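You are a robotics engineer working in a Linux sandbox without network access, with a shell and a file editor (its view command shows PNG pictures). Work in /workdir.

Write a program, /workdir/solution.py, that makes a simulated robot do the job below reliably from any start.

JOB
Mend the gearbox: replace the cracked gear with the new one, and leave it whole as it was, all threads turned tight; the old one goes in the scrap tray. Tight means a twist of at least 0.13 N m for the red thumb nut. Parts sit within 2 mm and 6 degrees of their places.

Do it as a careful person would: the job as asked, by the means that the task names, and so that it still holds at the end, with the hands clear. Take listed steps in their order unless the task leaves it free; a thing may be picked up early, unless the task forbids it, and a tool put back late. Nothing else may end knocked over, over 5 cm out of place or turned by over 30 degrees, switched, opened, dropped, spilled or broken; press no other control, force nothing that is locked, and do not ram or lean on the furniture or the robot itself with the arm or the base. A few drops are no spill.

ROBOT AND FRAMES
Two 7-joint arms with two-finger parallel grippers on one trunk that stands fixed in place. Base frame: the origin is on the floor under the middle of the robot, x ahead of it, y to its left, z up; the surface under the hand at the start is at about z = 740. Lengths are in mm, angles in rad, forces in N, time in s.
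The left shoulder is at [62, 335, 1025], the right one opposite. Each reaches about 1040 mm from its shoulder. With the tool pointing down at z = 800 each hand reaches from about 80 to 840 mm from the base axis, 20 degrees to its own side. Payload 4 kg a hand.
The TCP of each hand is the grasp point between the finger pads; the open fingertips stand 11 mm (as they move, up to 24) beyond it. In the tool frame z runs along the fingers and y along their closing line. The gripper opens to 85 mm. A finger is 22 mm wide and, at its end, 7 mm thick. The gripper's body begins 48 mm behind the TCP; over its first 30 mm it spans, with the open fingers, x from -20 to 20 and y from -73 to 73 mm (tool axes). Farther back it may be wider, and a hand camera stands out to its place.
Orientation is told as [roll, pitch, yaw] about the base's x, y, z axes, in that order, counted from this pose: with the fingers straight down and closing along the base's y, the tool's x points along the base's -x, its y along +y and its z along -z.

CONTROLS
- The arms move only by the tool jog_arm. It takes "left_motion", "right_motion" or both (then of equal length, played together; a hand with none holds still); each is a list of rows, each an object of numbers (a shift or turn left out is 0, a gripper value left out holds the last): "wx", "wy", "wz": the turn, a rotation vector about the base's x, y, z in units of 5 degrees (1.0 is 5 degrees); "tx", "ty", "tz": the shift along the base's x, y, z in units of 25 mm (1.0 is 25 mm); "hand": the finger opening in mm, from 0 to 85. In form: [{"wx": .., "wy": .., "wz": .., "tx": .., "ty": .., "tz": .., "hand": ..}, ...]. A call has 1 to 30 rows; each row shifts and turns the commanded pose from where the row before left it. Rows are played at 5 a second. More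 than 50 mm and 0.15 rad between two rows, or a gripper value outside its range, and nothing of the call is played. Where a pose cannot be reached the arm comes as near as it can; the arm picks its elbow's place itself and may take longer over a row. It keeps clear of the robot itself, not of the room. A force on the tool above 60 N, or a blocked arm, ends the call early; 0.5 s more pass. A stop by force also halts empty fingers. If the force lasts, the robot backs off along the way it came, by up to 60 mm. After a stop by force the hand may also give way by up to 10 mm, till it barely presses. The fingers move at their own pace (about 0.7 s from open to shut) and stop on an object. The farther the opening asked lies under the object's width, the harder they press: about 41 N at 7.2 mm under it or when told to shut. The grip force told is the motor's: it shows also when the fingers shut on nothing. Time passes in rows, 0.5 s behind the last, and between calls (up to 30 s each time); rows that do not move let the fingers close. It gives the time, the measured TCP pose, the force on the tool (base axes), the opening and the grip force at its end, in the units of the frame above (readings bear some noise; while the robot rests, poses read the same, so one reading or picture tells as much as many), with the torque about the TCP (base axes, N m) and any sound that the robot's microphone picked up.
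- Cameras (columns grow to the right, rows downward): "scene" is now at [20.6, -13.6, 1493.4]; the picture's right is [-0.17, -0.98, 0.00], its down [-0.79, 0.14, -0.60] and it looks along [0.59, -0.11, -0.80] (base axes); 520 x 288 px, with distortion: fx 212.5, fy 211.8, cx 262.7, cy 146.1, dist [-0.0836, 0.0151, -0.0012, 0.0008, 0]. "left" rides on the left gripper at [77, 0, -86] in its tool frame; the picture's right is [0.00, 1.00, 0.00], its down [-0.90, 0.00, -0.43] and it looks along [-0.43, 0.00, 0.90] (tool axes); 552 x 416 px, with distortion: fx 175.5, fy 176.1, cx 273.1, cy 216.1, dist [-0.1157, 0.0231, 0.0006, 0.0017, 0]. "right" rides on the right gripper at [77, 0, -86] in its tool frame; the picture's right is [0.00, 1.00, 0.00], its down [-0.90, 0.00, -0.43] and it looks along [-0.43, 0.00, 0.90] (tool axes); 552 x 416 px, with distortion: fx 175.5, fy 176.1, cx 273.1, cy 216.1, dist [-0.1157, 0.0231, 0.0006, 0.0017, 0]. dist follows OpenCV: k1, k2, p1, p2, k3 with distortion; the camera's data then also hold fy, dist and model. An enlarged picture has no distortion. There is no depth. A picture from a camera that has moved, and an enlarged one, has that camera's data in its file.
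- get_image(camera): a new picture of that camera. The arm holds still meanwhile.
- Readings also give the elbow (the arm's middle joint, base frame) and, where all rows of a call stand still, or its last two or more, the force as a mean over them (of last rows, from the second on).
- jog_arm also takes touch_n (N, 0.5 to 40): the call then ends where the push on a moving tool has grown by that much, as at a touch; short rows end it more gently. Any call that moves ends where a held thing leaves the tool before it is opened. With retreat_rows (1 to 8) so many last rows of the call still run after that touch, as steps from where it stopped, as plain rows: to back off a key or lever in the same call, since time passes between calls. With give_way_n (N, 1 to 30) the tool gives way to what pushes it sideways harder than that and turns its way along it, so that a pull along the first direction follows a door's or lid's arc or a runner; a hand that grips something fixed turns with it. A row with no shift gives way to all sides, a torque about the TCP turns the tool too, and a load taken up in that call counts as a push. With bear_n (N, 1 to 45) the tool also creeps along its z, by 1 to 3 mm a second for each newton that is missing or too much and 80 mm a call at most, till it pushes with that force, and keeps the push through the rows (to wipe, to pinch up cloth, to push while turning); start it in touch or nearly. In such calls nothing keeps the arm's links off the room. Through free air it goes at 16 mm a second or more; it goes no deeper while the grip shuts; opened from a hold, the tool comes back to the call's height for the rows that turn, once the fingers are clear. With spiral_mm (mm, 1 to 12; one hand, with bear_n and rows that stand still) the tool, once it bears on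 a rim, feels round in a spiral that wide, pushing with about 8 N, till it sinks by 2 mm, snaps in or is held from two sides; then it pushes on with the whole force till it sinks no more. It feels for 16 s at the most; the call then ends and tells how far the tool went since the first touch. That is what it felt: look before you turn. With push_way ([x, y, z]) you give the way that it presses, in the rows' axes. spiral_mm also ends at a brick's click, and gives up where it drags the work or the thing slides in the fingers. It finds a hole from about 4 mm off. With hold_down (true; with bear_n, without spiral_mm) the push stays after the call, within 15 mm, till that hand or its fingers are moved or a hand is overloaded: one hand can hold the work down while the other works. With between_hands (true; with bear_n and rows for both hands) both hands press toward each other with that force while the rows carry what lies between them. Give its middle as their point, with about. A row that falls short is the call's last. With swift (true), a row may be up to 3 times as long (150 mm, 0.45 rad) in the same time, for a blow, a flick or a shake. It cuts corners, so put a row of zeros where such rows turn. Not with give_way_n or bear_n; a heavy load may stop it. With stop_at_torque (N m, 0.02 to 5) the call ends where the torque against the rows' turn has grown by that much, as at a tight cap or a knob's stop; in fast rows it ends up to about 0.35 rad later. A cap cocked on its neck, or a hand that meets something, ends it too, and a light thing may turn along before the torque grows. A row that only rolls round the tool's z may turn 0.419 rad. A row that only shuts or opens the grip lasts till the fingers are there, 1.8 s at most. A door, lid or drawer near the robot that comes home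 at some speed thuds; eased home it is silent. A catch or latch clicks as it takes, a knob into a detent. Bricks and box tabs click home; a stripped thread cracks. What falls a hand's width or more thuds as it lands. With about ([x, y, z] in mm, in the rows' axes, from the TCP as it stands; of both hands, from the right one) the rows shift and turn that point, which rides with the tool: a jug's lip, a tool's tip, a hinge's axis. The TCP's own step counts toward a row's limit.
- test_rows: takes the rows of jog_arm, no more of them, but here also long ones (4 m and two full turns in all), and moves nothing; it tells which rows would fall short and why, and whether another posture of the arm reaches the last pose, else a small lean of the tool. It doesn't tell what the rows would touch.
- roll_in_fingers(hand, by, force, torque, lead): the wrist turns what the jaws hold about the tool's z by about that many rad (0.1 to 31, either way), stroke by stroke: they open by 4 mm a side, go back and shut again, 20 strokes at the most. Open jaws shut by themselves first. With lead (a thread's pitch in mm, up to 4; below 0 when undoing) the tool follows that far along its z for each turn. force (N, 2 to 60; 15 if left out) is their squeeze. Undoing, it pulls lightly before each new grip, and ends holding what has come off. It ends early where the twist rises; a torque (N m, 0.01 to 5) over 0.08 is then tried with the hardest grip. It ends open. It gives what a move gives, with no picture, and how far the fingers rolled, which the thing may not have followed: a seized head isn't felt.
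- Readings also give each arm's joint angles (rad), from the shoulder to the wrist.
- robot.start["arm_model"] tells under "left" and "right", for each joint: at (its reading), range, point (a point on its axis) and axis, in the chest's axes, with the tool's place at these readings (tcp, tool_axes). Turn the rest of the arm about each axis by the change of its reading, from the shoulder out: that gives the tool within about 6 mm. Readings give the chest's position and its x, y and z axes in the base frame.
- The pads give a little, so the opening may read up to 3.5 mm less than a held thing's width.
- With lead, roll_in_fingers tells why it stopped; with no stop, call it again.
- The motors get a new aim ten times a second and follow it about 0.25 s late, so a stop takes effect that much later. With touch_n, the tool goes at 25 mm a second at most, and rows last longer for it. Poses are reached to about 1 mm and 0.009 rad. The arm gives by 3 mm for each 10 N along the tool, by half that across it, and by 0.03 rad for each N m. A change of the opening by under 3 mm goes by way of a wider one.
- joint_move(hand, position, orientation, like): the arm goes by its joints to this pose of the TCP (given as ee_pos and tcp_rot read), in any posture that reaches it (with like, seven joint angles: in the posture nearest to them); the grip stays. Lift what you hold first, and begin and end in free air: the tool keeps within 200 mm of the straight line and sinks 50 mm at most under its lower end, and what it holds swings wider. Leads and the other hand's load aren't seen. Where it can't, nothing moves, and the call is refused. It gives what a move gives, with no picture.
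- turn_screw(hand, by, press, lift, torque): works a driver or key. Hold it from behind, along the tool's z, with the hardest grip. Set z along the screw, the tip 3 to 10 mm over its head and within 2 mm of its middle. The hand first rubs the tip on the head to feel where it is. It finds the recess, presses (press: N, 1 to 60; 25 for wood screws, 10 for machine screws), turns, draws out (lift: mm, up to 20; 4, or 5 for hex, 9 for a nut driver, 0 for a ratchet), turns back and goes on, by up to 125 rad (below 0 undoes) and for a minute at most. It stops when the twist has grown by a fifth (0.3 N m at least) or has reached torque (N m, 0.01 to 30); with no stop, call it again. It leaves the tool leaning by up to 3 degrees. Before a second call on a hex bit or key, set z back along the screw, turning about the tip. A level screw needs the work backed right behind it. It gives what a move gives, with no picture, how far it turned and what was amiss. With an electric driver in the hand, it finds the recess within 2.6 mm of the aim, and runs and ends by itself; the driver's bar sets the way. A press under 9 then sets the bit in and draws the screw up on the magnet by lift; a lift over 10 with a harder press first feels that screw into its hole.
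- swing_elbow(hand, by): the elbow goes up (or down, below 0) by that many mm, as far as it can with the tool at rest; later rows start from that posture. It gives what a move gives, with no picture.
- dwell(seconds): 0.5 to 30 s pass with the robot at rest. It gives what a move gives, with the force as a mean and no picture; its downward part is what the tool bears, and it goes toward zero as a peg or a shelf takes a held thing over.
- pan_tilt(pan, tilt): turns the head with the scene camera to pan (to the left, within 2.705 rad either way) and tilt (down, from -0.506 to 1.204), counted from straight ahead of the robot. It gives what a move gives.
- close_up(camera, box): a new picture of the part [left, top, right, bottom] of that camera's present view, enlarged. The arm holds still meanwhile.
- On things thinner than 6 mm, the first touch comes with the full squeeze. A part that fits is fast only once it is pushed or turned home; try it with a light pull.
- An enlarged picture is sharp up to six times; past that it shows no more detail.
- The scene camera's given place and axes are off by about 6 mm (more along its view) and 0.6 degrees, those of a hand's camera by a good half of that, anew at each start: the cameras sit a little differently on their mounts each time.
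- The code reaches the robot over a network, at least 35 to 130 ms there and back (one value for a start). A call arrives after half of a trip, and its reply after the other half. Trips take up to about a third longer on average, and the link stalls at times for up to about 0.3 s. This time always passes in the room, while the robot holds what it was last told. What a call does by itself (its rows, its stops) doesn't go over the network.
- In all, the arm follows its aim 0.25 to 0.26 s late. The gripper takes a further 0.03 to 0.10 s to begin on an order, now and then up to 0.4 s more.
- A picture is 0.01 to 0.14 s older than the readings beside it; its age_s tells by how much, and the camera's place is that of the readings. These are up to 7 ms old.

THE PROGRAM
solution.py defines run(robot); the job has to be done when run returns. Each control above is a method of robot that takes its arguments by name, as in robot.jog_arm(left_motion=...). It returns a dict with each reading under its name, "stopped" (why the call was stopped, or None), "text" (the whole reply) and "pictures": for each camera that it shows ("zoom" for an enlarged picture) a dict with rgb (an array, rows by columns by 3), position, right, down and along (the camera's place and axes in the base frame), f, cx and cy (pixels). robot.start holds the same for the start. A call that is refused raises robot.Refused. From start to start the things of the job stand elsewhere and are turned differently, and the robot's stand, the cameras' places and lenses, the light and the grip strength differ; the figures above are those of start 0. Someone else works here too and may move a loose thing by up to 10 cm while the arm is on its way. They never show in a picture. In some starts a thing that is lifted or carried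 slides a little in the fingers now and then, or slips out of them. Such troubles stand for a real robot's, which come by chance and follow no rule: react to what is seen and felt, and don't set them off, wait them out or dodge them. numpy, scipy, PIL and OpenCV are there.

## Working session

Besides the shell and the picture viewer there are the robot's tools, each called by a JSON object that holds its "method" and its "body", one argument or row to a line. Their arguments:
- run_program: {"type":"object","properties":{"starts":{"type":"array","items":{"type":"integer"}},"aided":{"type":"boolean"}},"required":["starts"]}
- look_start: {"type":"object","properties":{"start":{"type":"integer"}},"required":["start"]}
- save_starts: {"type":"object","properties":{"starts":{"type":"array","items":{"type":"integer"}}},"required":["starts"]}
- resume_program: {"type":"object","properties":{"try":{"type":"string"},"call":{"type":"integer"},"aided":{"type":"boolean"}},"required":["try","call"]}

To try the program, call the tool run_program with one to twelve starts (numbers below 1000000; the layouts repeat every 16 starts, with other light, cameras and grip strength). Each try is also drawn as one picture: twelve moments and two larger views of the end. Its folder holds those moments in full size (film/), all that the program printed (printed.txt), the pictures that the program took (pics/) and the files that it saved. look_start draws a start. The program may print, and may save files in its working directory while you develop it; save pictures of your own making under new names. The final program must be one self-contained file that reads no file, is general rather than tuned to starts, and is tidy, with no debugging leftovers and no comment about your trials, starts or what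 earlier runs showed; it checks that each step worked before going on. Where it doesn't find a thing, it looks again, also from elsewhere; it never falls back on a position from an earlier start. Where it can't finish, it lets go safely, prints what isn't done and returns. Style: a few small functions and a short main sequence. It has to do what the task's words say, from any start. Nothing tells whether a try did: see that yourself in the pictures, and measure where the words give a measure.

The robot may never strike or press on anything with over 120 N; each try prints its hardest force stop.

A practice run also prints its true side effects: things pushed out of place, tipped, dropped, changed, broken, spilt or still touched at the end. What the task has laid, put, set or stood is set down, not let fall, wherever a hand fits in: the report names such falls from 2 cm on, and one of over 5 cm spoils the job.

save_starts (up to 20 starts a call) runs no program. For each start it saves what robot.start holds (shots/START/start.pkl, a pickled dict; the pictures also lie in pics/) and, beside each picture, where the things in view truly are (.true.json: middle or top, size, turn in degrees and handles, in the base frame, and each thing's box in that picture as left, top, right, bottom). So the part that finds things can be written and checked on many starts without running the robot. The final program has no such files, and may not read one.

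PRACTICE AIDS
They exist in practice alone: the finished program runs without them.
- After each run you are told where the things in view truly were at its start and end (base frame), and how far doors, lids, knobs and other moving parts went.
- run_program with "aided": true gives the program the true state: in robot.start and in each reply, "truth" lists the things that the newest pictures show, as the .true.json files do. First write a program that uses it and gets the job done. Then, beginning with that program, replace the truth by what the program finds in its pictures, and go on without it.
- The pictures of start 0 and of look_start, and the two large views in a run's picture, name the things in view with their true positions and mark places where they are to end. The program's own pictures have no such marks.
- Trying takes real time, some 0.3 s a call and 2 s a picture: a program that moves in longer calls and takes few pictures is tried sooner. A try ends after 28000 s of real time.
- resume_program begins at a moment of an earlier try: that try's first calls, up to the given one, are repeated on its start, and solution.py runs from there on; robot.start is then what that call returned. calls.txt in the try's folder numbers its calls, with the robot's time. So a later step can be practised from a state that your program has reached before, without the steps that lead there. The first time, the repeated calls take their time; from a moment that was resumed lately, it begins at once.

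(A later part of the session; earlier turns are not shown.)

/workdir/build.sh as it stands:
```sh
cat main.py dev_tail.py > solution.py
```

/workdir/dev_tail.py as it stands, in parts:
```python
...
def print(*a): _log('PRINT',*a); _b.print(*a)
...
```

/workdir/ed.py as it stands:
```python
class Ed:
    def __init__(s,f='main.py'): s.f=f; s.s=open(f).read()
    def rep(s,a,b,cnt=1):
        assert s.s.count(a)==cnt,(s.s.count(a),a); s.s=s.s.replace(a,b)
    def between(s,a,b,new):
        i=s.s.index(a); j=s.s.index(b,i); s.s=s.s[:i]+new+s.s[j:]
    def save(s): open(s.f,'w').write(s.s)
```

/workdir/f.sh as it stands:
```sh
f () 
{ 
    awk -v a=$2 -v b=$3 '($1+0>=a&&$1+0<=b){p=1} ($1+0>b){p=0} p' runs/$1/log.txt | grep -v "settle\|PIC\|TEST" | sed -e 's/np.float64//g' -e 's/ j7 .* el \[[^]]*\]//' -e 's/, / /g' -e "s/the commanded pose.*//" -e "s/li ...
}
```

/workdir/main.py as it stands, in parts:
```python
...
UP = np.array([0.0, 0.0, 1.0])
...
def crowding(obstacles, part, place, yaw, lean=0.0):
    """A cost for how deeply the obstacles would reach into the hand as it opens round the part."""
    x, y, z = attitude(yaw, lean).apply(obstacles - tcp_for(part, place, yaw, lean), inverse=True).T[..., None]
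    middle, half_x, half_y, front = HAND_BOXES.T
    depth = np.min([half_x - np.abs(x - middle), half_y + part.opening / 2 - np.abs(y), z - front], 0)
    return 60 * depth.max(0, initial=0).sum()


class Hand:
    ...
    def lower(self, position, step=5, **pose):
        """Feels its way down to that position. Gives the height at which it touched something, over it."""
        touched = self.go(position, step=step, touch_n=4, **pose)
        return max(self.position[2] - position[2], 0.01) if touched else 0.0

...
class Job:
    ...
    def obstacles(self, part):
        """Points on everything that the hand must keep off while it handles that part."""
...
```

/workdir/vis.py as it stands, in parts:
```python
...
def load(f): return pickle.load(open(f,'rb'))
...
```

```bash
cd /workdir && cat > mv.py <<'E'
import sys,glob,re,numpy as np
from vis import load
for run in sorted(sum([glob.glob('runs/'+a+'*') for a in sys.argv[1:]],[])):
    last={}
    for f in sorted(glob.glob(run+'/0*.pkl')):
        d=load(f); T=d['truth'] or []
        T=T if isinstance(T,list) else T['things']
        for t in T:
            if t['name'] in('new gear','scrap tray') and 'centre' in t:
                c=np.array(t['centre']); k=t['name']
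                if k in last and np.linalg.norm(c-last[k][0])>8 and not(k=='new gear' and 'put_on' in last[k][1] and 'thumb' not in last[k][1]) and c[2]<760: print(run[5:],k,last[k][0],c,last[k][1][:30],last[k][2],'->',f.split('/')[-1][:30],d['r']['t'])
                last[k]=(c,f.split('/')[-1],d['r']['t'])
E
python3 mv.py 02 01 | cut -c1-200; grep -n "choose\|close_in\|find_gearbox (" runs/024_start0/log.txt | head -8 | cut -c1-200; . ./f.sh; n=$(grep -B8 "in the way" runs/024_start0/log.txt | head -1 | cut -d' ' -f1); f 024_start0 $n $((n+9))
```

```text
011_start1 new gear [356.  -9. 769.] [355. -12. 749.] 024_new_lowered.pkl 102.8 -> 025_new_top.pkl 110.4
011_start1 new gear [357.  70. 767.] [355.  71. 749.] 030_new_lowered.pkl 122.1 -> 031_new_top.pkl 129.8
011_start1 new gear [353. -11. 769.] [354.  -8. 749.] 036_new_lowered.pkl 141.3 -> 037_new_top.pkl 148.9
011_start1 new gear [357.  70. 764.] [358.  69. 749.] 042_new_lowered.pkl 160.1 -> 043_new_top.pkl 167.5
011_start1 new gear [353. -11. 765.] [354. -10. 749.] 048_new_lowered.pkl 178.9 -> 049_new_top.pkl 186.2
011_start1 new gear [350.  66. 766.] [349.  67. 749.] 054_new_lowered.pkl 197.4 -> 055_new_top.pkl 204.7
011_start1 new gear [357.  -9. 766.] [358.  -8. 749.] 060_new_lowered.pkl 216.1 -> 061_new_top.pkl 223.6
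011_start10 new gear [ 508. -373.  865.] [ 479. -274.  749.] 022_new_lifted.pkl 98.4 -> 023_new_carried.pkl 100.6
011_start10 new gear [402.  70. 767.] [401.  69. 749.] 030_new_lowered.pkl 119.4 -> 031_new_top.pkl 126.3
011_start10 new gear [403. -11. 766.] [405. -10. 749.] 036_new_lowered.pkl 136.8 -> 037_new_top.pkl 144.1
011_start10 new gear [407.  68. 765.] [407.  69. 749.] 042_new_lowered.pkl 154.5 -> 043_new_top.pkl 161.4
011_start10 new gear [402.  -9. 764.] [402. -11. 749.] 048_new_lowered.pkl 172.1 -> 049_new_top.pkl 178.9
011_start10 new gear [402.  69. 766.] [401.  69. 749.] 054_new_lowered.pkl 189.9 -> 055_new_top.pkl 197.0
011_start10 new gear [404.  -8. 763.] [405. -10. 749.] 060_new_lowered.pkl 207.8 -> 061_new_top.pkl 214.7
011_start11 new gear [304.  38. 764.] [305.  40. 749.] 024_new_lowered.pkl 95.7 -> 025_new_top.pkl 102.6
011_start11 new gear [303. 120. 768.] [303. 122. 749.] 030_new_lowered.pkl 113.8 -> 031_new_top.pkl 120.6
011_start11 new gear [302.  39. 766.] [303.  39. 749.] 036_new_lowered.pkl 131.3 -> 037_new_top.pkl 138.2
011_start11 new gear [305. 119. 766.] [303. 118. 749.] 042_new_lowered.pkl 148.9 -> 043_new_top.pkl 156.0
011_start11 new gear [304.  40. 769.] [304.  42. 749.] 048_new_lowered.pkl 166.7 -> 049_new_top.pkl 174.3
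011_start11 new gear [306. 118. 763.] [307. 117. 749.] 054_new_lowered.pkl 184.9 -> 055_new_top.pkl 192.6
011_start11 new gear [302.  37. 766.] [302.  38. 749.] 060_new_lowered.pkl 204.6 -> 061_new_top.pkl 211.9
011_start13 new gear [353.  39. 766.] [354.  39. 749.] 024_new_lowered.pkl 119.1 -> 025_new_top.pkl 126.5
011_start13 new gear [353. 119. 766.] [354. 119. 749.] 030_new_lowered.pkl 138.0 -> 031_new_top.pkl 145.4
011_start13 new gear [356.  40. 765.] [356.  40. 749.] 036_new_lowered.pkl 156.3 -> 037_new_top.pkl 163.9
011_start13 new gear [354. 119. 766.] [354. 120. 749.] 042_new_lowered.pkl 175.3 -> 043_new_top.pkl 182.8
011_start13 new gear [354.  40. 767.] [354.  40. 749.] 048_new_lowered.pkl 193.8 -> 049_new_top.pkl 201.5
011_start13 new gear [352. 121. 767.] [353. 120. 749.] 054_new_lowered.pkl 213.1 -> 055_new_top.pkl 220.5
011_start13 new gear [355.  40. 766.] [355.  41. 749.] 060_new_lowered.pkl 234.1 -> 061_new_top.pkl 241.7
011_start14 new gear [305.  38. 765.] [304.  39. 749.] 024_new_lowered.pkl 146.3 -> 025_new_top.pkl 153.7
011_start14 new gear [306. 122. 765.] [307. 122. 749.] 030_new_lowered.pkl 165.5 -> 031_new_top.pkl 172.5
011_start14 new gear [305.  41. 766.] [306.  42. 749.] 036_new_lowered.pkl 183.7 -> 037_new_top.pkl 191.3
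011_start14 new gear [303. 121. 765.] [305. 121. 749.] 042_new_lowered.pkl 202.6 -> 043_new_top.pkl 210.5
011_start14 new gear [305.  41. 763.] [304.  42. 749.] 048_new_lowered.pkl 221.7 -> 049_new_top.pkl 228.8
011_start14 new gear [302. 120. 764.] [303. 121. 749.] 054_new_lowered.pkl 240.6 -> 055_new_top.pkl 247.6
011_start14 new gear [305.  39. 768.] [306.  41. 749.] 060_new_lowered.pkl 259.0 -> 061_new_top.pkl 266.9
011_start15 new gear [351.  36. 766.] [352.  38. 749.] 024_new_lowered.pkl 100.0 -> 025_new_top.pkl 107.6
011_start15 new gear [353. 118. 762.] [353. 119. 749.] 030_new_lowered.pkl 119.7 -> 031_new_top.pkl 126.8
011_start15 new gear [355.  40. 766.] [356.  40. 749.] 036_new_lowered.pkl 138.2 -> 037_new_top.pkl 145.7
011_start15 new gear [357. 121. 768.] [356. 121. 749.] 042_new_lowered.pkl 157.5 -> 043_new_top.pkl 165.2
011_start15 new gear [353.  40. 762.] [352.  40. 749.] 048_new_lowered.pkl 176.6 -> 049_new_top.pkl 183.8
011_start15 new gear [352. 118. 763.] [354. 119. 749.] 054_new_lowered.pkl 195.4 -> 055_new_top.pkl 202.5
011_start15 new gear [359.  38. 765.] [358.  40. 749.] 060_new_lowered.pkl 218.3 -> 061_new_top.pkl 225.8
011_start3 new gear [352.  39. 767.] [354.  40. 749.] 024_new_lowered.pkl 115.5 -> 025_new_top.pkl 122.5
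011_start3 new gear [358. 118. 767.] [357. 119. 749.] 030_new_lowered.pkl 133.1 -> 031_new_top.pkl 140.1
011_start3 new gear [355.  36. 769.] [354.  39. 749.] 036_new_lowered.pkl 150.3 -> 037_new_top.pkl 157.3
011_start3 new gear [351. 116. 761.] [351. 116. 749.] 042_new_lowered.pkl 168.3 -> 043_new_top.pkl 175.3
011_start3 new gear [356.  37. 766.] [357.  39. 749.] 048_new_lowered.pkl 187.1 -> 049_new_top.pkl 194.1
011_start3 new gear [354. 118. 763.] [353. 119. 749.] 054_new_lowered.pkl 205.0 -> 055_new_top.pkl 211.8
011_start3 new gear [354.  39. 768.] [354.  41. 749.] 060_new_lowered.pkl 222.2 -> 061_new_top.pkl 229.4
011_start4 new gear [351.  71. 859.] [352.  68. 759.] 028_new_carried.pkl 119.6 -> 029_new_lowered.pkl 121.1
011_start4 new gear [352.  68. 759.] [352.  68. 749.] 029_new_lowered.pkl 121.1 -> 030_new_top.pkl 127.7
011_start4 new gear [352. -12. 767.] [354. -12. 749.] 035_new_lowered.pkl 138.6 -> 036_new_top.pkl 146.0
011_start4 new gear [354.  69. 764.] [354.  70. 749.] 041_new_lowered.pkl 157.1 -> 042_new_top.pkl 164.2
011_start4 new gear [353. -10. 766.] [353. -10. 749.] 047_new_lowered.pkl 175.3 -> 048_new_top.pkl 182.6
011_start4 new gear [351.  68. 763.] [350.  69. 749.] 053_new_lowered.pkl 193.6 -> 054_new_top.pkl 200.9
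011_start4 new gear [354.  -9. 767.] [353.  -9. 749.] 059_new_lowered.pkl 212.2 -> 060_new_top.pkl 219.8
011_start8 new gear [303. -11. 766.] [302. -11. 749.] 024_new_lowered.pkl 99.9 -> 025_new_top.pkl 107.2
011_start8 new gear [304.  69. 766.] [304.  70. 749.] 030_new_lowered.pkl 118.3 -> 031_new_top.pkl 125.6
011_start8 new gear [305. -10. 766.] [306.  -8. 749.] 036_new_lowered.pkl 136.2 -> 037_new_top.pkl 143.5
011_start8 new gear [305.  70. 764.] [304.  72. 749.] 042_new_lowered.pkl 154.4 -> 043_new_top.pkl 161.5
011_start8 new gear [308.  -9. 766.] [307.  -9. 749.] 048_new_lowered.pkl 172.4 -> 049_new_top.pkl 179.6
011_start8 new gear [304.  69. 766.] [306.  70. 749.] 054_new_lowered.pkl 190.7 -> 055_new_top.pkl 197.7
011_start8 new gear [303. -11. 767.] [303. -10. 749.] 060_new_lowered.pkl 208.4 -> 061_new_top.pkl 215.7
023_start0 new gear [ 476. -207.  749.] [ 492. -141.  749.] 014__att-g-find_gearbox-nut_to 47.3 -> 015__att-take_off_thumb-grasp- 216.8
023_start1 new gear [ 351. -194.  749.] [ 336. -198.  749.] 016__att-take_off_bar-grasp-lo 453.8 -> 017__att-take_off_bar-grasp-lo 475.9
024_start0 new gear [ 476. -207.  749.] [ 494. -268.  749.] 015__flip-put_on_thumb-take-gr 204.6 -> 016__flip-put_on_thumb-take-gr 254.4
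33:  # find_gearbox ([583.71, -59.89, 739.96], np.float64(1.5717), [-5.2086, -2.6851, -4.9495, 0.0017, -0.0002, -0.0016], [476.0, -208.0, 740.0], [606.0, -297.0, 740.0])
89:  # choose ('thumb nut', [-75.0, 140.0, 0.0], [2.94, 0.0], 'crowd', np.float64(0.0))
96:94 _flip>put_on:thumb>take>grasp>locate>g>close_in>sight>go 204.6 [442.5, -57.4, 889.6] [0.002, 0.004, 1.567] F [-0.3, 0.3, -0.3] Mz -0.03 w 33.0 0.0 j7 -2.032 el [219, -174, 1384] 
97:95 PIC 015__flip-put_on_thumb-take-grasp-locate-g-close_in-sight-look.pkl [215, 70, 336, 197]
98:  # close_in ('thumb nut', True, [442.9, -134.3, 740.0], np.float64(3.142), False)
100:  # choose ('thumb nut', [-74.0, 141.0, 0.0], [1.57, -0.42], 'crowd', np.float64(0.0))
113:  # choose ('thumb nut', [-75.0, 140.0, 0.0], [1.8, 1.15], 'crowd', np.float64(0.0))
122:116 _flip>put_on:thumb>take>grasp>locate>g>close_in>sight>go 254.4 [443.7, -57.3, 889.1] [0.0, 0.002, 1.569] F [0.0, 0.1, 0.5] Mz -0.01 w 40.9 0.1 j7 -2.119 el [233, -194, 1385] 
124 _flip>put_on:thumb>take>grasp>grip 271.8 [445.8 -145.6 768.1] [0.003 -0.421 1.808] F [-0.04 0.1 0.4] w 18.0 40.5 
PRINT the thumb nut needs a fresh grip
  # choose ('thumb nut' [-225.0 90.0 0.0] [1.8 1.15] 'crowd' (0.0))
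126 _flip>free_hand>park>set_down>carry>rise>go 278.8 [445.2 -145.5 890.1] [0.004 -0.421 1.81] F [-0.5 1.0 -0.1] w 18.0 40.5 
127 _flip>free_hand>park>set_down>carry>go 282.4 [490.4 -266.9 890.3] [0.0 1.152 1.807] F [0.2 0.3 -1.3] w 18.0 40.2 
128 _flip>free_hand>park>set_down>lower>go 288.2 [489.8 -266.9 774.8] [-0.011 1.155 1.785] F [-1.0 -0.5 1.5] w 18.0 40.3 ["stopped in row 25 (right hand): touch 
PRINT something is in the way of the thumb nut
  # choose ('thumb nut' [-15.0 140.0 0.0] [2.1 1.15] 'crowd' (0.0))
130 _flip>free_hand>park>set_down>carry>rise>go 294.9 [489.7 -267.3 890.3] [-0.002 1.159 1.787] F [-0.7 -0.7 -0.3] w 18.0 40.3 
131 _flip>free_hand>park>set_down>carry>go 297.7 [434.8 -58.8 889.4] [0.007 1.152 2.107] F [0.4 0.6 1.3] w 18.0 40.6 
132 _flip>free_hand>park>set_down>lower>go 303.3 [435.3 -59.9 773.7] [0.011 1.142 2.107] F [-0.3 0.9 0.1] w 18.0 40.9 
```

```bash
cd /workdir && cat > th.py <<'E'
import sys,glob,re,numpy as np,collections
D=collections.defaultdict(list)
for run in sorted(sum([glob.glob('runs/'+a+'*') for a in sys.argv[1:]],[])):
    prev=None
    for l in open(run+'/log.txt'):
        if 'set_down>lower>go' in l:
            v=[eval(x) for x in re.findall(r'\[[-\d., ]*\]',l)[:2]]
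            if prev and 'stopped' not in prev[1]:
                m=re.search(r':(\w+)',l.split()[1]); D[(m[1] if m else 'free', 'lean' if abs(v[1][1])>1 else 'flat')].append(round(v[0][2]-prev[0][0][2]+12,1)); prev=None
            else: prev=(v,l)
        else: prev=None
for k,v in D.items(): print(k,len(v),np.percentile(v,[0,10,50,90,100]).round(1), sorted(v)[-6:])
E
python3 th.py 016 021 022 023 024
```

```text
('thumb', 'flat') 61 [-4.8 -2.1  0.   2.3  4.8] [2.5, 2.6, 2.7, 3.0, 4.6, 4.8]
('bar', 'flat') 23 [-1.7 -1.5 -0.3  1.1  3.2] [0.3, 0.4, 0.7, 1.2, 2.5, 3.2]
('sleeve', 'flat') 22 [-3.1 -1.   0.4  1.8 12. ] [0.9, 1.2, 1.3, 1.8, 2.5, 12.0]
('green', 'flat') 21 [-1.6 -1.   0.1  3.4 12. ] [1.4, 2.0, 2.6, 3.4, 3.4, 12.0]
('cracked', 'flat') 19 [-3.3 -0.9  0.4  1.6 11.2] [1.0, 1.2, 1.3, 1.4, 2.2, 11.2]
('free', 'flat') 42 [-5.1 -1.8  0.   2.8  7.5] [2.8, 2.8, 3.0, 3.1, 3.9, 7.5]
('free', 'lean') 31 [-3.3 -2.8 -1.4 -0.6 12.2] [-0.7, -0.7, -0.6, 0.4, 0.7, 12.2]
('cracked', 'lean') 2 [10.8 10.9 11.2 11.4 11.5] [10.8, 11.5]
```

```bash
cd /workdir && python3 - <<'E'
from ed import Ed
e=Ed()
e.rep("""        if hand.lower(tcp + 12 * UP, yaw=yaw, lean=lean):
""","""        if hand.lower(tcp + 12 * UP, yaw=yaw, lean=lean) or hand.lower(tcp - 6 * UP, 3, yaw=yaw, lean=lean) > 12:
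""")
e.rep("""        hand.lower(tcp - 6 * UP, step=3, yaw=yaw, lean=lean)
""","")
e.rep("""        obstacles, free = self.obstacles(part), np.minimum(wide, room) > 15
        return [(cost + crowding(obstacles, part, spot, self.yaw), spot) for cost, spot in zip(costs[free], spots[free])]
""","""        obstacles, free = self.obstacles(part), np.flatnonzero(np.minimum(wide, room) > 15)
        return [(costs[i] + crowding(obstacles, part, spots[i], self.yaw), spots[i]) for i in free]
""")
e.save()
E
sh build.sh; python3 -c "import solution"; rm -f log.txt; awk 'length>120' main.py
```

```text
(no output)
```

{"method": "run_program", "body": {
  "starts": [48,49,50,51,52,53,54,55,56,57,58,59]
}}

```text
start 48: the program ran to its end; ended at 1015 s after 443 calls; force stops 0; side effects: none; picture: runs/025_start48/film.png
truly, at the start (base frame, mm): white gear middle [584.0, -26.0, 799.0], turned -90.0 degrees; new gear middle [476.0, -207.0, 749.0], turned 113.0 degrees; green gear middle [584.0, -103.0, 808.0], turned -90.0 degrees; bridge bar middle [584.0, -60.0, 826.0], turned -90.0 degrees; red thumb nut middle [584.0, 42.0, 836.0], turned -90.0 degrees; red thumb nut middle [584.0, -162.0, 836.0], turned -90.0 degrees; cracked gear middle [584.0, -64.0, 794.0], turned -90.0 degrees; scrap tray top [609.0, -295.0, 744.0], turned -94.0 degrees; motor pinion middle [584.0, 12.0, 781.0], turned to 0.0 degrees (shut 0.0, open 360.0); black plug middle [550.0, 367.0, 745.0], turned -90.0 degrees; scrap tray middle [609.0, -295.0, 754.0], turned -94.0 degrees; black lead middle [442.0, 412.0, 743.0]
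truly, at the end (base frame, mm): white gear middle [584.0, -26.0, 799.0], turned -95.0 degrees; new gear middle [584.0, -64.0, 794.0], turned 109.0 degrees; green gear middle [584.0, -103.0, 808.0], turned -84.0 degrees; bridge bar middle [584.0, -59.0, 826.0], turned -90.0 degrees; red thumb nut middle [584.0, 42.0, 836.0], turned -46.0 degrees; red thumb nut middle [584.0, -162.0, 836.0], turned -60.0 degrees; cracked gear middle [610.0, -295.0, 753.0], turned -90.0 degrees; scrap tray top [609.0, -295.0, 744.0], turned -94.0 degrees; motor pinion middle [584.0, 12.0, 781.0], turned to 7.5 degrees (shut 0.0, open 360.0); black lead middle [442.0, 412.0, 743.0]; black plug middle [550.0, 457.0, 745.0], turned -90.0 degrees; blue lead middle [442.0, 572.0, 743.0]; black plug middle [550.0, 367.0, 745.0], turned -90.0 degrees; blue plug middle [550.0, 527.0, 745.0], turned -90.0 degrees; scrap tray middle [609.0, -295.0, 754.0], turned -94.0 degrees
truly, parts that move: motor pinion turns from 0 (shut) to 360 (open) degrees: 0 at the start, 0 to 7.5 on the way, 7.5 at the end
The gearbox is mended and the cracked gear lies in the scrap tray.

start 49: the program ran to its end; ended at 994 s after 440 calls; force stops 0; side effects: none; picture: runs/025_start49/film.png
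truly, at the start (base frame, mm): white gear middle [484.0, -76.0, 799.0], turned -90.0 degrees; new gear middle [351.0, -194.0, 749.0], turned 71.0 degrees; green gear middle [484.0, -153.0, 808.0], turned -90.0 degrees; bridge bar middle [484.0, -110.0, 826.0], turned -90.0 degrees; red thumb nut middle [484.0, -8.0, 836.0], turned -90.0 degrees; red thumb nut middle [484.0, -212.0, 836.0], turned -90.0 degrees; cracked gear middle [484.0, -114.0, 794.0], turned -90.0 degrees; scrap tray top [433.0, -376.0, 744.0], turned -65.0 degrees; motor pinion middle [484.0, -38.0, 781.0], turned to 0.0 degrees (shut 0.0, open 360.0); scrap tray middle [433.0, -376.0, 754.0], turned -65.0 degrees; gearbox leaflet middle [724.0, -54.0, 873.0], turned -70.0 degrees; black plug middle [450.0, 317.0, 745.0], turned -90.0 degrees; motor stand middle [599.0, 397.0, 806.0], turned -90.0 degrees
truly, at the end (base frame, mm): white gear middle [484.0, -76.0, 799.0], turned -90.0 degrees; new gear middle [484.0, -114.0, 794.0], turned 76.0 degrees; green gear middle [484.0, -153.0, 808.0], turned -96.0 degrees; bridge bar middle [484.0, -110.0, 826.0], turned -90.0 degrees; red thumb nut middle [484.0, -8.0, 836.0], turned -48.0 degrees; red thumb nut middle [484.0, -212.0, 836.0], turned -55.0 degrees; cracked gear middle [433.0, -376.0, 753.0], turned -90.0 degrees; scrap tray top [433.0, -376.0, 744.0], turned -65.0 degrees; motor pinion middle [484.0, -38.0, 781.0], turned to 0.0 degrees (shut 0.0, open 360.0); gearbox leaflet middle [724.0, -54.0, 873.0], turned -70.0 degrees; black plug middle [450.0, 407.0, 745.0], turned -90.0 degrees; black lead middle [342.0, 362.0, 743.0]; blue plug middle [450.0, 477.0, 745.0], turned -90.0 degrees; blue lead middle [342.0, 522.0, 743.0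]; black plug middle [450.0, 317.0, 745.0], turned -90.0 degrees; motor stand middle [599.0, 397.0, 806.0], turned -90.0 degrees
truly, parts that move: motor pinion turns from 0 (shut) to 360 (open) degrees: 0 at the start, 0 to 0 on the way, 0 at the end
The gearbox is mended and the cracked gear lies in the scrap tray.

start 50: the program ran to its end; ended at 959 s after 429 calls; force stops 0; side effects: none; picture: runs/025_start50/film.png
truly, at the start (base frame, mm): white gear middle [484.0, -26.0, 799.0], turned -90.0 degrees; new gear middle [363.0, -300.0, 749.0], turned 60.0 degrees; green gear middle [484.0, -103.0, 808.0], turned -90.0 degrees; bridge bar middle [484.0, -60.0, 826.0], turned -90.0 degrees; red thumb nut middle [484.0, 42.0, 836.0], turned -90.0 degrees; red thumb nut middle [484.0, -162.0, 836.0], turned -90.0 degrees; cracked gear middle [484.0, -64.0, 794.0], turned -90.0 degrees; scrap tray top [509.0, -295.0, 744.0], turned -94.0 degrees; scrap tray middle [509.0, -295.0, 754.0], turned -94.0 degrees; motor pinion middle [484.0, 12.0, 781.0], turned to 0.0 degrees (shut 0.0, open 360.0); gearbox leaflet middle [638.0, 68.0, 873.0], turned -89.0 degrees
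truly, at the end (base frame, mm): white gear middle [484.0, -26.0, 800.0], turned -84.0 degrees; new gear middle [484.0, -64.0, 794.0], turned 58.0 degrees; green gear middle [484.0, -103.0, 808.0], turned -91.0 degrees; bridge bar middle [484.0, -60.0, 826.0], turned -90.0 degrees; red thumb nut middle [484.0, 42.0, 836.0], turned -60.0 degrees; red thumb nut middle [484.0, -162.0, 836.0], turned -45.0 degrees; cracked gear middle [510.0, -294.0, 753.0], turned -90.0 degrees; scrap tray top [509.0, -295.0, 744.0], turned -94.0 degrees; motor pinion middle [484.0, 12.0, 781.0], turned to -10.0 degrees (shut 0.0, open 360.0); gearbox leaflet middle [638.0, 68.0, 873.0], turned -89.0 degrees; black lead middle [342.0, 412.0, 743.0]; black plug middle [450.0, 457.0, 745.0], turned -90.0 degrees; black plug middle [450.0, 367.0, 745.0], turned -90.0 degrees; scrap tray middle [509.0, -295.0, 754.0], turned -94.0 degrees; blue plug middle [450.0, 527.0, 745.0], turned -90.0 degrees; motor stand middle [599.0, 447.0, 806.0], turned -90.0 degrees
truly, parts that move: motor pinion turns from 0 (shut) to 360 (open) degrees: 0 at the start, -10 to 0 on the way, -10 at the end
the fingers missed the new gear
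The gearbox is mended and the cracked gear lies in the scrap tray.

start 51: the program ran to its end; ended at 1039 s after 466 calls; force stops 0; side effects: none; picture: runs/025_start51/film.png
truly, at the start (base frame, mm): white gear middle [484.0, -26.0, 799.0], turned -90.0 degrees; new gear middle [408.0, -56.0, 749.0], turned -11.0 degrees; green gear middle [484.0, -102.0, 808.0], turned -90.0 degrees; bridge bar middle [484.0, -60.0, 826.0], turned -90.0 degrees; red thumb nut middle [484.0, 42.0, 836.0], turned -90.0 degrees; red thumb nut middle [484.0, -162.0, 836.0], turned -90.0 degrees; cracked gear middle [484.0, -64.0, 794.0], turned -90.0 degrees; scrap tray top [323.0, -337.0, 744.0], turned -56.0 degrees; motor pinion middle [484.0, 12.0, 781.0], turned to 0.0 degrees (shut 0.0, open 360.0); scrap tray middle [323.0, -337.0, 754.0], turned -56.0 degrees; gearbox leaflet middle [765.0, -172.0, 873.0], turned -87.0 degrees; black plug middle [450.0, 367.0, 745.0], turned -90.0 degrees
truly, at the end (base frame, mm): white gear middle [484.0, -26.0, 799.0], turned 147.0 degrees; new gear middle [484.0, -64.0, 794.0], turned 52.0 degrees; green gear middle [484.0, -102.0, 808.0], turned -117.0 degrees; bridge bar middle [484.0, -60.0, 826.0], turned -90.0 degrees; red thumb nut middle [484.0, 42.0, 836.0], turned -36.0 degrees; red thumb nut middle [484.0, -162.0, 836.0], turned -33.0 degrees; cracked gear middle [322.0, -337.0, 753.0], turned -90.0 degrees; scrap tray top [323.0, -337.0, 744.0], turned -56.0 degrees; motor pinion middle [484.0, 12.0, 781.0], turned to 261.8 degrees (shut 0.0, open 360.0); black lead middle [341.0, 412.0, 743.0]; black plug middle [450.0, 457.0, 745.0], turned -90.0 degrees; black plug middle [450.0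, 367.0, 745.0], turned -90.0 degrees; blue plug middle [450.0, 527.0, 745.0], turned -90.0 degrees; motor stand middle [599.0, 447.0, 806.0], turned -90.0 degrees; blue lead middle [342.0, 572.0, 743.0]; gearbox leaflet middle [765.0, -172.0, 873.0], turned -87.0 degrees
truly, parts that move: motor pinion turns from 0 (shut) to 360 (open) degrees: 0 at the start, 0 to 261.8 on the way, 261.8 at the end
the bar slipped out of the fingers
the fingers missed the new gear
The gearbox is mended and the cracked gear lies in the scrap tray.

start 52: the program ran to its end; ended at 988 s after 446 calls; force stops 0; side effects: none; picture: runs/025_start52/film.png
truly, at the start (base frame, mm): white gear middle [484.0, -76.0, 799.0], turned -90.0 degrees; new gear middle [286.0, -353.0, 749.0], turned -80.0 degrees; green gear middle [484.0, -152.0, 808.0], turned -90.0 degrees; bridge bar middle [484.0, -110.0, 826.0], turned -90.0 degrees; red thumb nut middle [484.0, -8.0, 836.0], turned -90.0 degrees; red thumb nut middle [484.0, -212.0, 836.0], turned -90.0 degrees; cracked gear middle [484.0, -114.0, 794.0], turned -90.0 degrees; scrap tray top [359.0, -188.0, 744.0], turned -53.0 degrees; motor pinion middle [484.0, -38.0, 781.0], turned to 0.0 degrees (shut 0.0, open 360.0); gearbox leaflet middle [665.0, -182.0, 873.0], turned -88.0 degrees; scrap tray middle [359.0, -188.0, 754.0], turned -53.0 degrees; black plug middle [450.0, 317.0, 745.0], turned -90.0 degrees; black lead middle [341.0, 362.0, 743.0]; motor stand middle [599.0, 397.0, 806.0], turned -90.0 degrees
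truly, at the end (base frame, mm): white gear middle [484.0, -76.0, 799.0], turned -84.0 degrees; new gear middle [484.0, -114.0, 794.0], turned -122.0 degrees; green gear middle [484.0, -153.0, 808.0], turned -90.0 degrees; bridge bar middle [484.0, -110.0, 826.0], turned -90.0 degrees; red thumb nut middle [484.0, -8.0, 836.0], turned -49.0 degrees; red thumb nut middle [484.0, -212.0, 836.0], turned -61.0 degrees; cracked gear middle [359.0, -188.0, 753.0], turned -89.0 degrees; scrap tray top [359.0, -188.0, 744.0], turned -53.0 degrees; motor pinion middle [484.0, -38.0, 781.0], turned to -10.3 degrees (shut 0.0, open 360.0); scrap tray middle [359.0, -188.0, 754.0], turned -53.0 degrees; gearbox leaflet middle [665.0, -182.0, 873.0], turned -88.0 degrees; black plug middle [450.0, 407.0, 745.0], turned -90.0 degrees; black lead middle [341.0, 362.0, 743.0]; blue plug middle [450.0, 477.0, 745.0], turned -90.0 degrees; blue lead middle [342.0, 522.0, 743.0]; black plug middle [450.0, 317.0, 745.0], turned -90.0 degrees
truly, parts that move: motor pinion turns from 0 (shut) to 360 (open) degrees: 0 at the start, -10.3 to 0 on the way, -10.3 at the end
the new gear needs a fresh grip
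The gearbox is mended and the cracked gear lies in the scrap tray.

start 53: the program ran to its end; ended at 1020 s after 454 calls; force stops 0; side effects: none; picture: runs/025_start53/film.png
truly, at the start (base frame, mm): white gear middle [584.0, -26.0, 799.0], turned -90.0 degrees; new gear middle [460.0, -314.0, 749.0], turned 75.0 degrees; green gear middle [584.0, -102.0, 808.0], turned -90.0 degrees; bridge bar middle [584.0, -60.0, 826.0], turned -90.0 degrees; red thumb nut middle [584.0, 42.0, 836.0], turned -90.0 degrees; red thumb nut middle [584.0, -162.0, 836.0], turned -90.0 degrees; cracked gear middle [584.0, -64.0, 794.0], turned -90.0 degrees; scrap tray top [584.0, -267.0, 744.0], turned -165.0 degrees; scrap tray middle [584.0, -267.0, 754.0], turned -165.0 degrees; motor pinion middle [584.0, 12.0, 781.0], turned to 0.0 degrees (shut 0.0, open 360.0); black plug middle [550.0, 367.0, 745.0], turned -90.0 degrees; black lead middle [441.0, 412.0, 743.0]
truly, at the end (base frame, mm): white gear middle [584.0, -26.0, 799.0], turned -90.0 degrees; new gear middle [584.0, -64.0, 794.0], turned 76.0 degrees; green gear middle [584.0, -103.0, 808.0], turned -86.0 degrees; bridge bar middle [584.0, -60.0, 826.0], turned -90.0 degrees; red thumb nut middle [584.0, 42.0, 836.0], turned -51.0 degrees; red thumb nut middle [584.0, -162.0, 836.0], turned -50.0 degrees; cracked gear middle [583.0, -268.0, 753.0], turned -89.0 degrees; scrap tray top [584.0, -267.0, 744.0], turned -165.0 degrees; motor pinion middle [584.0, 12.0, 781.0], turned to 0.0 degrees (shut 0.0, open 360.0); black lead middle [441.0, 412.0, 743.0]; scrap tray middle [584.0, -267.0, 754.0], turned -165.0 degrees; black plug middle [550.0, 457.0, 745.0], turned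 -90.0 degrees; blue lead middle [442.0, 572.0, 743.0]; black plug middle [550.0, 367.0, 745.0], turned -90.0 degrees; blue plug middle [550.0, 527.0, 745.0], turned -90.0 degrees
truly, parts that move: motor pinion turns from 0 (shut) to 360 (open) degrees: 0 at the start, 0 to 0 on the way, 0 at the end
The gearbox is mended and the cracked gear lies in the scrap tray.

start 54: the program ran to its end; ended at 1006 s after 416 calls; force stops 0; side effects: none; picture: runs/025_start54/film.png
truly, at the start (base frame, mm): white gear middle [534.0, -26.0, 799.0], turned -90.0 degrees; new gear middle [506.0, -279.0, 749.0], turned 77.0 degrees; green gear middle [534.0, -102.0, 808.0], turned -90.0 degrees; bridge bar middle [534.0, -60.0, 826.0], turned -90.0 degrees; red thumb nut middle [534.0, 42.0, 836.0], turned -90.0 degrees; red thumb nut middle [534.0, -162.0, 836.0], turned -90.0 degrees; cracked gear middle [534.0, -64.0, 794.0], turned -90.0 degrees; scrap tray top [385.0, -234.0, 744.0], turned -7.0 degrees; scrap tray middle [385.0, -234.0, 754.0], turned -7.0 degrees; motor pinion middle [534.0, 12.0, 781.0], turned to 0.0 degrees (shut 0.0, open 360.0)
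truly, at the end (base frame, mm): white gear middle [534.0, -26.0, 799.0], turned 158.0 degrees; new gear middle [534.0, -64.0, 794.0], turned 130.0 degrees; green gear middle [534.0, -102.0, 808.0], turned -124.0 degrees; bridge bar middle [534.0, -60.0, 826.0], turned -90.0 degrees; red thumb nut middle [534.0, 42.0, 836.0], turned -21.0 degrees; red thumb nut middle [534.0, -162.0, 836.0], turned -48.0 degrees; cracked gear middle [386.0, -235.0, 753.0], turned -90.0 degrees; scrap tray top [385.0, -234.0, 744.0], turned -7.0 degrees; motor pinion middle [534.0, 12.0, 781.0], turned to 237.8 degrees (shut 0.0, open 360.0); scrap tray middle [385.0, -234.0, 754.0], turned -7.0 degrees; black lead middle [391.0, 412.0, 743.0]; black plug middle [500.0, 457.0, 745.0], turned -90.0 degrees; black plug middle [500.0, 367.0, 745.0], turned -90.0 degrees; blue plug middle [500.0, 527.0, 745.0], turned -90.0 degrees; blue lead middle [392.0, 572.0, 743.0]; motor stand middle [649.0, 447.0, 806.0], turned -90.0 degrees
truly, parts that move: motor pinion turns from 0 (shut) to 360 (open) degrees: 0 at the start, 0 to 237.8 on the way, 237.8 at the end
The gearbox is mended and the cracked gear lies in the scrap tray.

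start 55: the program ran to its end; ended at 1053 s after 457 calls; force stops 0; side effects: none; picture: runs/025_start55/film.png
truly, at the start (base frame, mm): white gear middle [484.0, -26.0, 799.0], turned -90.0 degrees; new gear middle [442.0, -345.0, 749.0], turned -67.0 degrees; green gear middle [484.0, -102.0, 808.0], turned -90.0 degrees; bridge bar middle [484.0, -60.0, 826.0], turned -90.0 degrees; red thumb nut middle [484.0, 42.0, 836.0], turned -90.0 degrees; red thumb nut middle [484.0, -162.0, 836.0], turned -90.0 degrees; cracked gear middle [484.0, -64.0, 794.0], turned -90.0 degrees; scrap tray top [379.0, -123.0, 744.0], turned -160.0 degrees; motor pinion middle [484.0, 12.0, 781.0], turned to 0.0 degrees (shut 0.0, open 360.0); gearbox leaflet middle [702.0, 42.0, 873.0], turned -91.0 degrees; scrap tray middle [379.0, -123.0, 754.0], turned -160.0 degrees
truly, at the end (base frame, mm): white gear middle [484.0, -26.0, 799.0], turned -49.0 degrees; new gear middle [484.0, -64.0, 794.0], turned -84.0 degrees; green gear middle [484.0, -102.0, 808.0], turned -76.0 degrees; bridge bar middle [484.0, -60.0, 826.0], turned -90.0 degrees; red thumb nut middle [484.0, 42.0, 836.0], turned -64.0 degrees; red thumb nut middle [484.0, -162.0, 836.0], turned -63.0 degrees; cracked gear middle [379.0, -123.0, 753.0], turned -90.0 degrees; scrap tray top [379.0, -123.0, 744.0], turned -160.0 degrees; motor pinion middle [484.0, 12.0, 781.0], turned to -84.8 degrees (shut 0.0, open 360.0); scrap tray middle [379.0, -123.0, 754.0], turned -160.0 degrees; gearbox leaflet middle [702.0, 42.0, 873.0], turned -91.0 degrees; black lead middle [341.0, 412.0, 743.0]; black plug middle [450.0, 457.0, 745.0], turned -90.0 degrees; black plug middle [450.0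, 367.0, 745.0], turned -90.0 degrees; blue plug middle [450.0, 527.0, 745.0], turned -90.0 degrees; motor stand middle [599.0, 447.0, 806.0], turned -90.0 degrees
truly, parts that move: motor pinion turns from 0 (shut) to 360 (open) degrees: 0 at the start, -84.8 to 0 on the way, -84.8 at the end
the fingers missed the sleeve
The gearbox is mended and the cracked gear lies in the scrap tray.

start 56: the program ran to its end; ended at 993 s after 448 calls; force stops 0; side effects: none; picture: runs/025_start56/film.png
truly, at the start (base frame, mm): white gear middle [434.0, -76.0, 799.0], turned -90.0 degrees; new gear middle [370.0, -380.0, 749.0], turned -151.0 degrees; green gear middle [434.0, -153.0, 808.0], turned -90.0 degrees; bridge bar middle [434.0, -110.0, 826.0], turned -90.0 degrees; red thumb nut middle [434.0, -8.0, 836.0], turned -90.0 degrees; red thumb nut middle [434.0, -212.0, 836.0], turned -90.0 degrees; cracked gear middle [434.0, -114.0, 794.0], turned -90.0 degrees; scrap tray top [291.0, -192.0, 744.0], turned -117.0 degrees; motor pinion middle [434.0, -38.0, 781.0], turned to 0.0 degrees (shut 0.0, open 360.0); scrap tray middle [291.0, -192.0, 754.0], turned -117.0 degrees; gearbox leaflet middle [725.0, -153.0, 873.0], turned -95.0 degrees; black plug middle [400.0, 317.0, 745.0], turned -90.0 degrees; motor stand middle [549.0, 397.0, 806.0], turned -90.0 degrees
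truly, at the end (base frame, mm): white gear middle [434.0, -76.0, 800.0], turned -84.0 degrees; new gear middle [434.0, -115.0, 794.0], turned -150.0 degrees; green gear middle [434.0, -153.0, 808.0], turned -90.0 degrees; bridge bar middle [435.0, -110.0, 826.0], turned -90.0 degrees; red thumb nut middle [434.0, -8.0, 836.0], turned -53.0 degrees; red thumb nut middle [434.0, -212.0, 836.0], turned -66.0 degrees; cracked gear middle [291.0, -191.0, 753.0], turned -90.0 degrees; scrap tray top [291.0, -192.0, 744.0], turned -117.0 degrees; motor pinion middle [434.0, -38.0, 781.0], turned to -8.0 degrees (shut 0.0, open 360.0); scrap tray middle [291.0, -192.0, 754.0], turned -117.0 degrees; black plug middle [400.0, 407.0, 745.0], turned -90.0 degrees; motor stand middle [549.0, 397.0, 806.0], turned -90.0 degrees; blue plug middle [400.0, 477.0, 745.0], turned -90.0 degrees; gearbox leaflet middle [725.0, -153.0, 873.0], turned -95.0 degrees; black plug middle [400.0, 317.0, 745.0], turned -90.0 degrees; black lead middle [292.0, 362.0, 743.0]
truly, parts that move: motor pinion turns from 0 (shut) to 360 (open) degrees: 0 at the start, -8 to 0 on the way, -8 at the end
the fingers missed the sleeve
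The gearbox is mended and the cracked gear lies in the scrap tray.

start 57: the program ran to its end; ended at 1055 s after 450 calls; force stops 0; side effects: none; picture: runs/025_start57/film.png
truly, at the start (base frame, mm): white gear middle [484.0, -26.0, 799.0], turned -90.0 degrees; new gear middle [313.0, -275.0, 749.0], turned 164.0 degrees; green gear middle [484.0, -103.0, 808.0], turned -90.0 degrees; bridge bar middle [484.0, -60.0, 826.0], turned -90.0 degrees; red thumb nut middle [484.0, 42.0, 836.0], turned -90.0 degrees; red thumb nut middle [484.0, -162.0, 836.0], turned -90.0 degrees; cracked gear middle [484.0, -64.0, 794.0], turned -90.0 degrees; scrap tray top [483.0, -282.0, 744.0], turned -85.0 degrees; motor pinion middle [484.0, 12.0, 781.0], turned to 0.0 degrees (shut 0.0, open 360.0); scrap tray middle [483.0, -282.0, 754.0], turned -85.0 degrees; gearbox leaflet middle [707.0, -141.0, 873.0], turned -80.0 degrees
truly, at the end (base frame, mm): white gear middle [484.0, -26.0, 800.0], turned -84.0 degrees; new gear middle [484.0, -64.0, 794.0], turned 169.0 degrees; green gear middle [484.0, -102.0, 808.0], turned -86.0 degrees; bridge bar middle [484.0, -59.0, 826.0], turned -90.0 degrees; red thumb nut middle [484.0, 42.0, 836.0], turned -52.0 degrees; red thumb nut middle [484.0, -162.0, 836.0], turned -65.0 degrees; cracked gear middle [483.0, -282.0, 753.0], turned -91.0 degrees; scrap tray top [483.0, -282.0, 744.0], turned -84.0 degrees; motor pinion middle [484.0, 12.0, 781.0], turned to -9.5 degrees (shut 0.0, open 360.0); gearbox leaflet middle [707.0, -141.0, 873.0], turned -80.0 degrees; scrap tray middle [483.0, -282.0, 754.0], turned -84.0 degrees; black lead middle [342.0, 412.0, 743.0]; black plug middle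 [450.0, 457.0, 745.0], turned -90.0 degrees; black plug middle [450.0, 367.0, 745.0], turned -90.0 degrees; blue plug middle [450.0, 527.0, 745.0], turned -90.0 degrees; motor stand middle [599.0, 447.0, 806.0], turned -90.0 degrees
truly, parts that move: motor pinion turns from 0 (shut) to 360 (open) degrees: 0 at the start, -9.5 to 0 on the way, -9.5 at the end
The gearbox is mended and the cracked gear lies in the scrap tray.

start 58: the program ran to its end; ended at 950 s after 418 calls; force stops 0; side effects: none; picture: runs/025_start58/film.png
truly, at the start (base frame, mm): white gear middle [534.0, -76.0, 799.0], turned -90.0 degrees; new gear middle [508.0, -370.0, 749.0], turned -103.0 degrees; green gear middle [534.0, -152.0, 808.0], turned -90.0 degrees; bridge bar middle [534.0, -110.0, 826.0], turned -90.0 degrees; red thumb nut middle [534.0, -8.0, 836.0], turned -90.0 degrees; red thumb nut middle [534.0, -212.0, 836.0], turned -90.0 degrees; cracked gear middle [534.0, -114.0, 794.0], turned -90.0 degrees; scrap tray top [354.0, -212.0, 744.0], turned -91.0 degrees; motor pinion middle [534.0, -38.0, 781.0], turned to 0.0 degrees (shut 0.0, open 360.0); gearbox leaflet middle [783.0, -90.0, 873.0], turned -111.0 degrees; scrap tray middle [354.0, -212.0, 754.0], turned -91.0 degrees
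truly, at the end (base frame, mm): white gear middle [534.0, -76.0, 799.0], turned -60.0 degrees; new gear middle [534.0, -114.0, 794.0], turned -120.0 degrees; green gear middle [534.0, -152.0, 808.0], turned -73.0 degrees; bridge bar middle [535.0, -110.0, 826.0], turned -90.0 degrees; red thumb nut middle [534.0, -8.0, 836.0], turned -50.0 degrees; red thumb nut middle [534.0, -212.0, 836.0], turned -54.0 degrees; cracked gear middle [355.0, -211.0, 753.0], turned -90.0 degrees; scrap tray top [354.0, -212.0, 744.0], turned -91.0 degrees; motor pinion middle [534.0, -38.0, 781.0], turned to -60.2 degrees (shut 0.0, open 360.0); scrap tray middle [354.0, -212.0, 754.0], turned -91.0 degrees; black lead middle [391.0, 362.0, 743.0]; blue lead middle [392.0, 522.0, 743.0]; black plug middle [500.0, 407.0, 745.0], turned -90.0 degrees; blue plug middle [500.0, 477.0, 745.0], turned -90.0 degrees; black plug middle [500.0, 317.0, 745.0], turned -90.0 degrees; blue plug middle [500.0, 567.0, 745.0], turned -90.0 degrees
truly, parts that move: motor pinion turns from 0 (shut) to 360 (open) degrees: 0 at the start, -60.2 to 0 on the way, -60.2 at the end
The gearbox is mended and the cracked gear lies in the scrap tray.

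start 59: the program ran to its end; ended at 969 s after 432 calls; force stops 0; side effects: none; picture: runs/025_start59/film.png
truly, at the start (base frame, mm): white gear middle [434.0, -26.0, 799.0], turned -90.0 degrees; new gear middle [273.0, -76.0, 749.0], turned -135.0 degrees; green gear middle [434.0, -102.0, 808.0], turned -90.0 degrees; bridge bar middle [434.0, -60.0, 826.0], turned -90.0 degrees; red thumb nut middle [434.0, 42.0, 836.0], turned -90.0 degrees; red thumb nut middle [434.0, -162.0, 836.0], turned -90.0 degrees; cracked gear middle [434.0, -64.0, 794.0], turned -90.0 degrees; scrap tray top [383.0, -305.0, 744.0], turned 44.0 degrees; gearbox leaflet middle [634.0, 22.0, 873.0], turned -91.0 degrees; scrap tray middle [383.0, -305.0, 754.0], turned 44.0 degrees; motor pinion middle [434.0, 12.0, 781.0], turned to 0.0 degrees (shut 0.0, open 360.0)
truly, at the end (base frame, mm): white gear middle [434.0, -26.0, 799.0], turned -84.0 degrees; new gear middle [434.0, -64.0, 794.0], turned -137.0 degrees; green gear middle [434.0, -102.0, 808.0], turned -94.0 degrees; bridge bar middle [434.0, -59.0, 826.0], turned -90.0 degrees; red thumb nut middle [434.0, 42.0, 836.0], turned -47.0 degrees; red thumb nut middle [434.0, -162.0, 836.0], turned -66.0 degrees; cracked gear middle [384.0, -306.0, 753.0], turned -90.0 degrees; scrap tray top [383.0, -305.0, 744.0], turned 44.0 degrees; motor pinion middle [434.0, 12.0, 781.0], turned to -9.4 degrees (shut 0.0, open 360.0); gearbox leaflet middle [634.0, 22.0, 873.0], turned -91.0 degrees; black plug middle [400.0, 457.0, 745.0], turned -90.0 degrees; black plug middle [400.0, 367.0, 745.0], turned -90.0 degrees; motor stand middle [549.0, 447.0, 806.0], turned -90.0 degrees; black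 lead middle [291.0, 412.0, 743.0]; scrap tray middle [383.0, -305.0, 754.0], turned 44.0 degrees; blue plug middle [400.0, 527.0, 745.0], turned -90.0 degrees
truly, parts that move: motor pinion turns from 0 (shut) to 360 (open) degrees: 0 at the start, -9.4 to 0 on the way, -9.4 at the end
The gearbox is mended and the cracked gear lies in the scrap tray.
```

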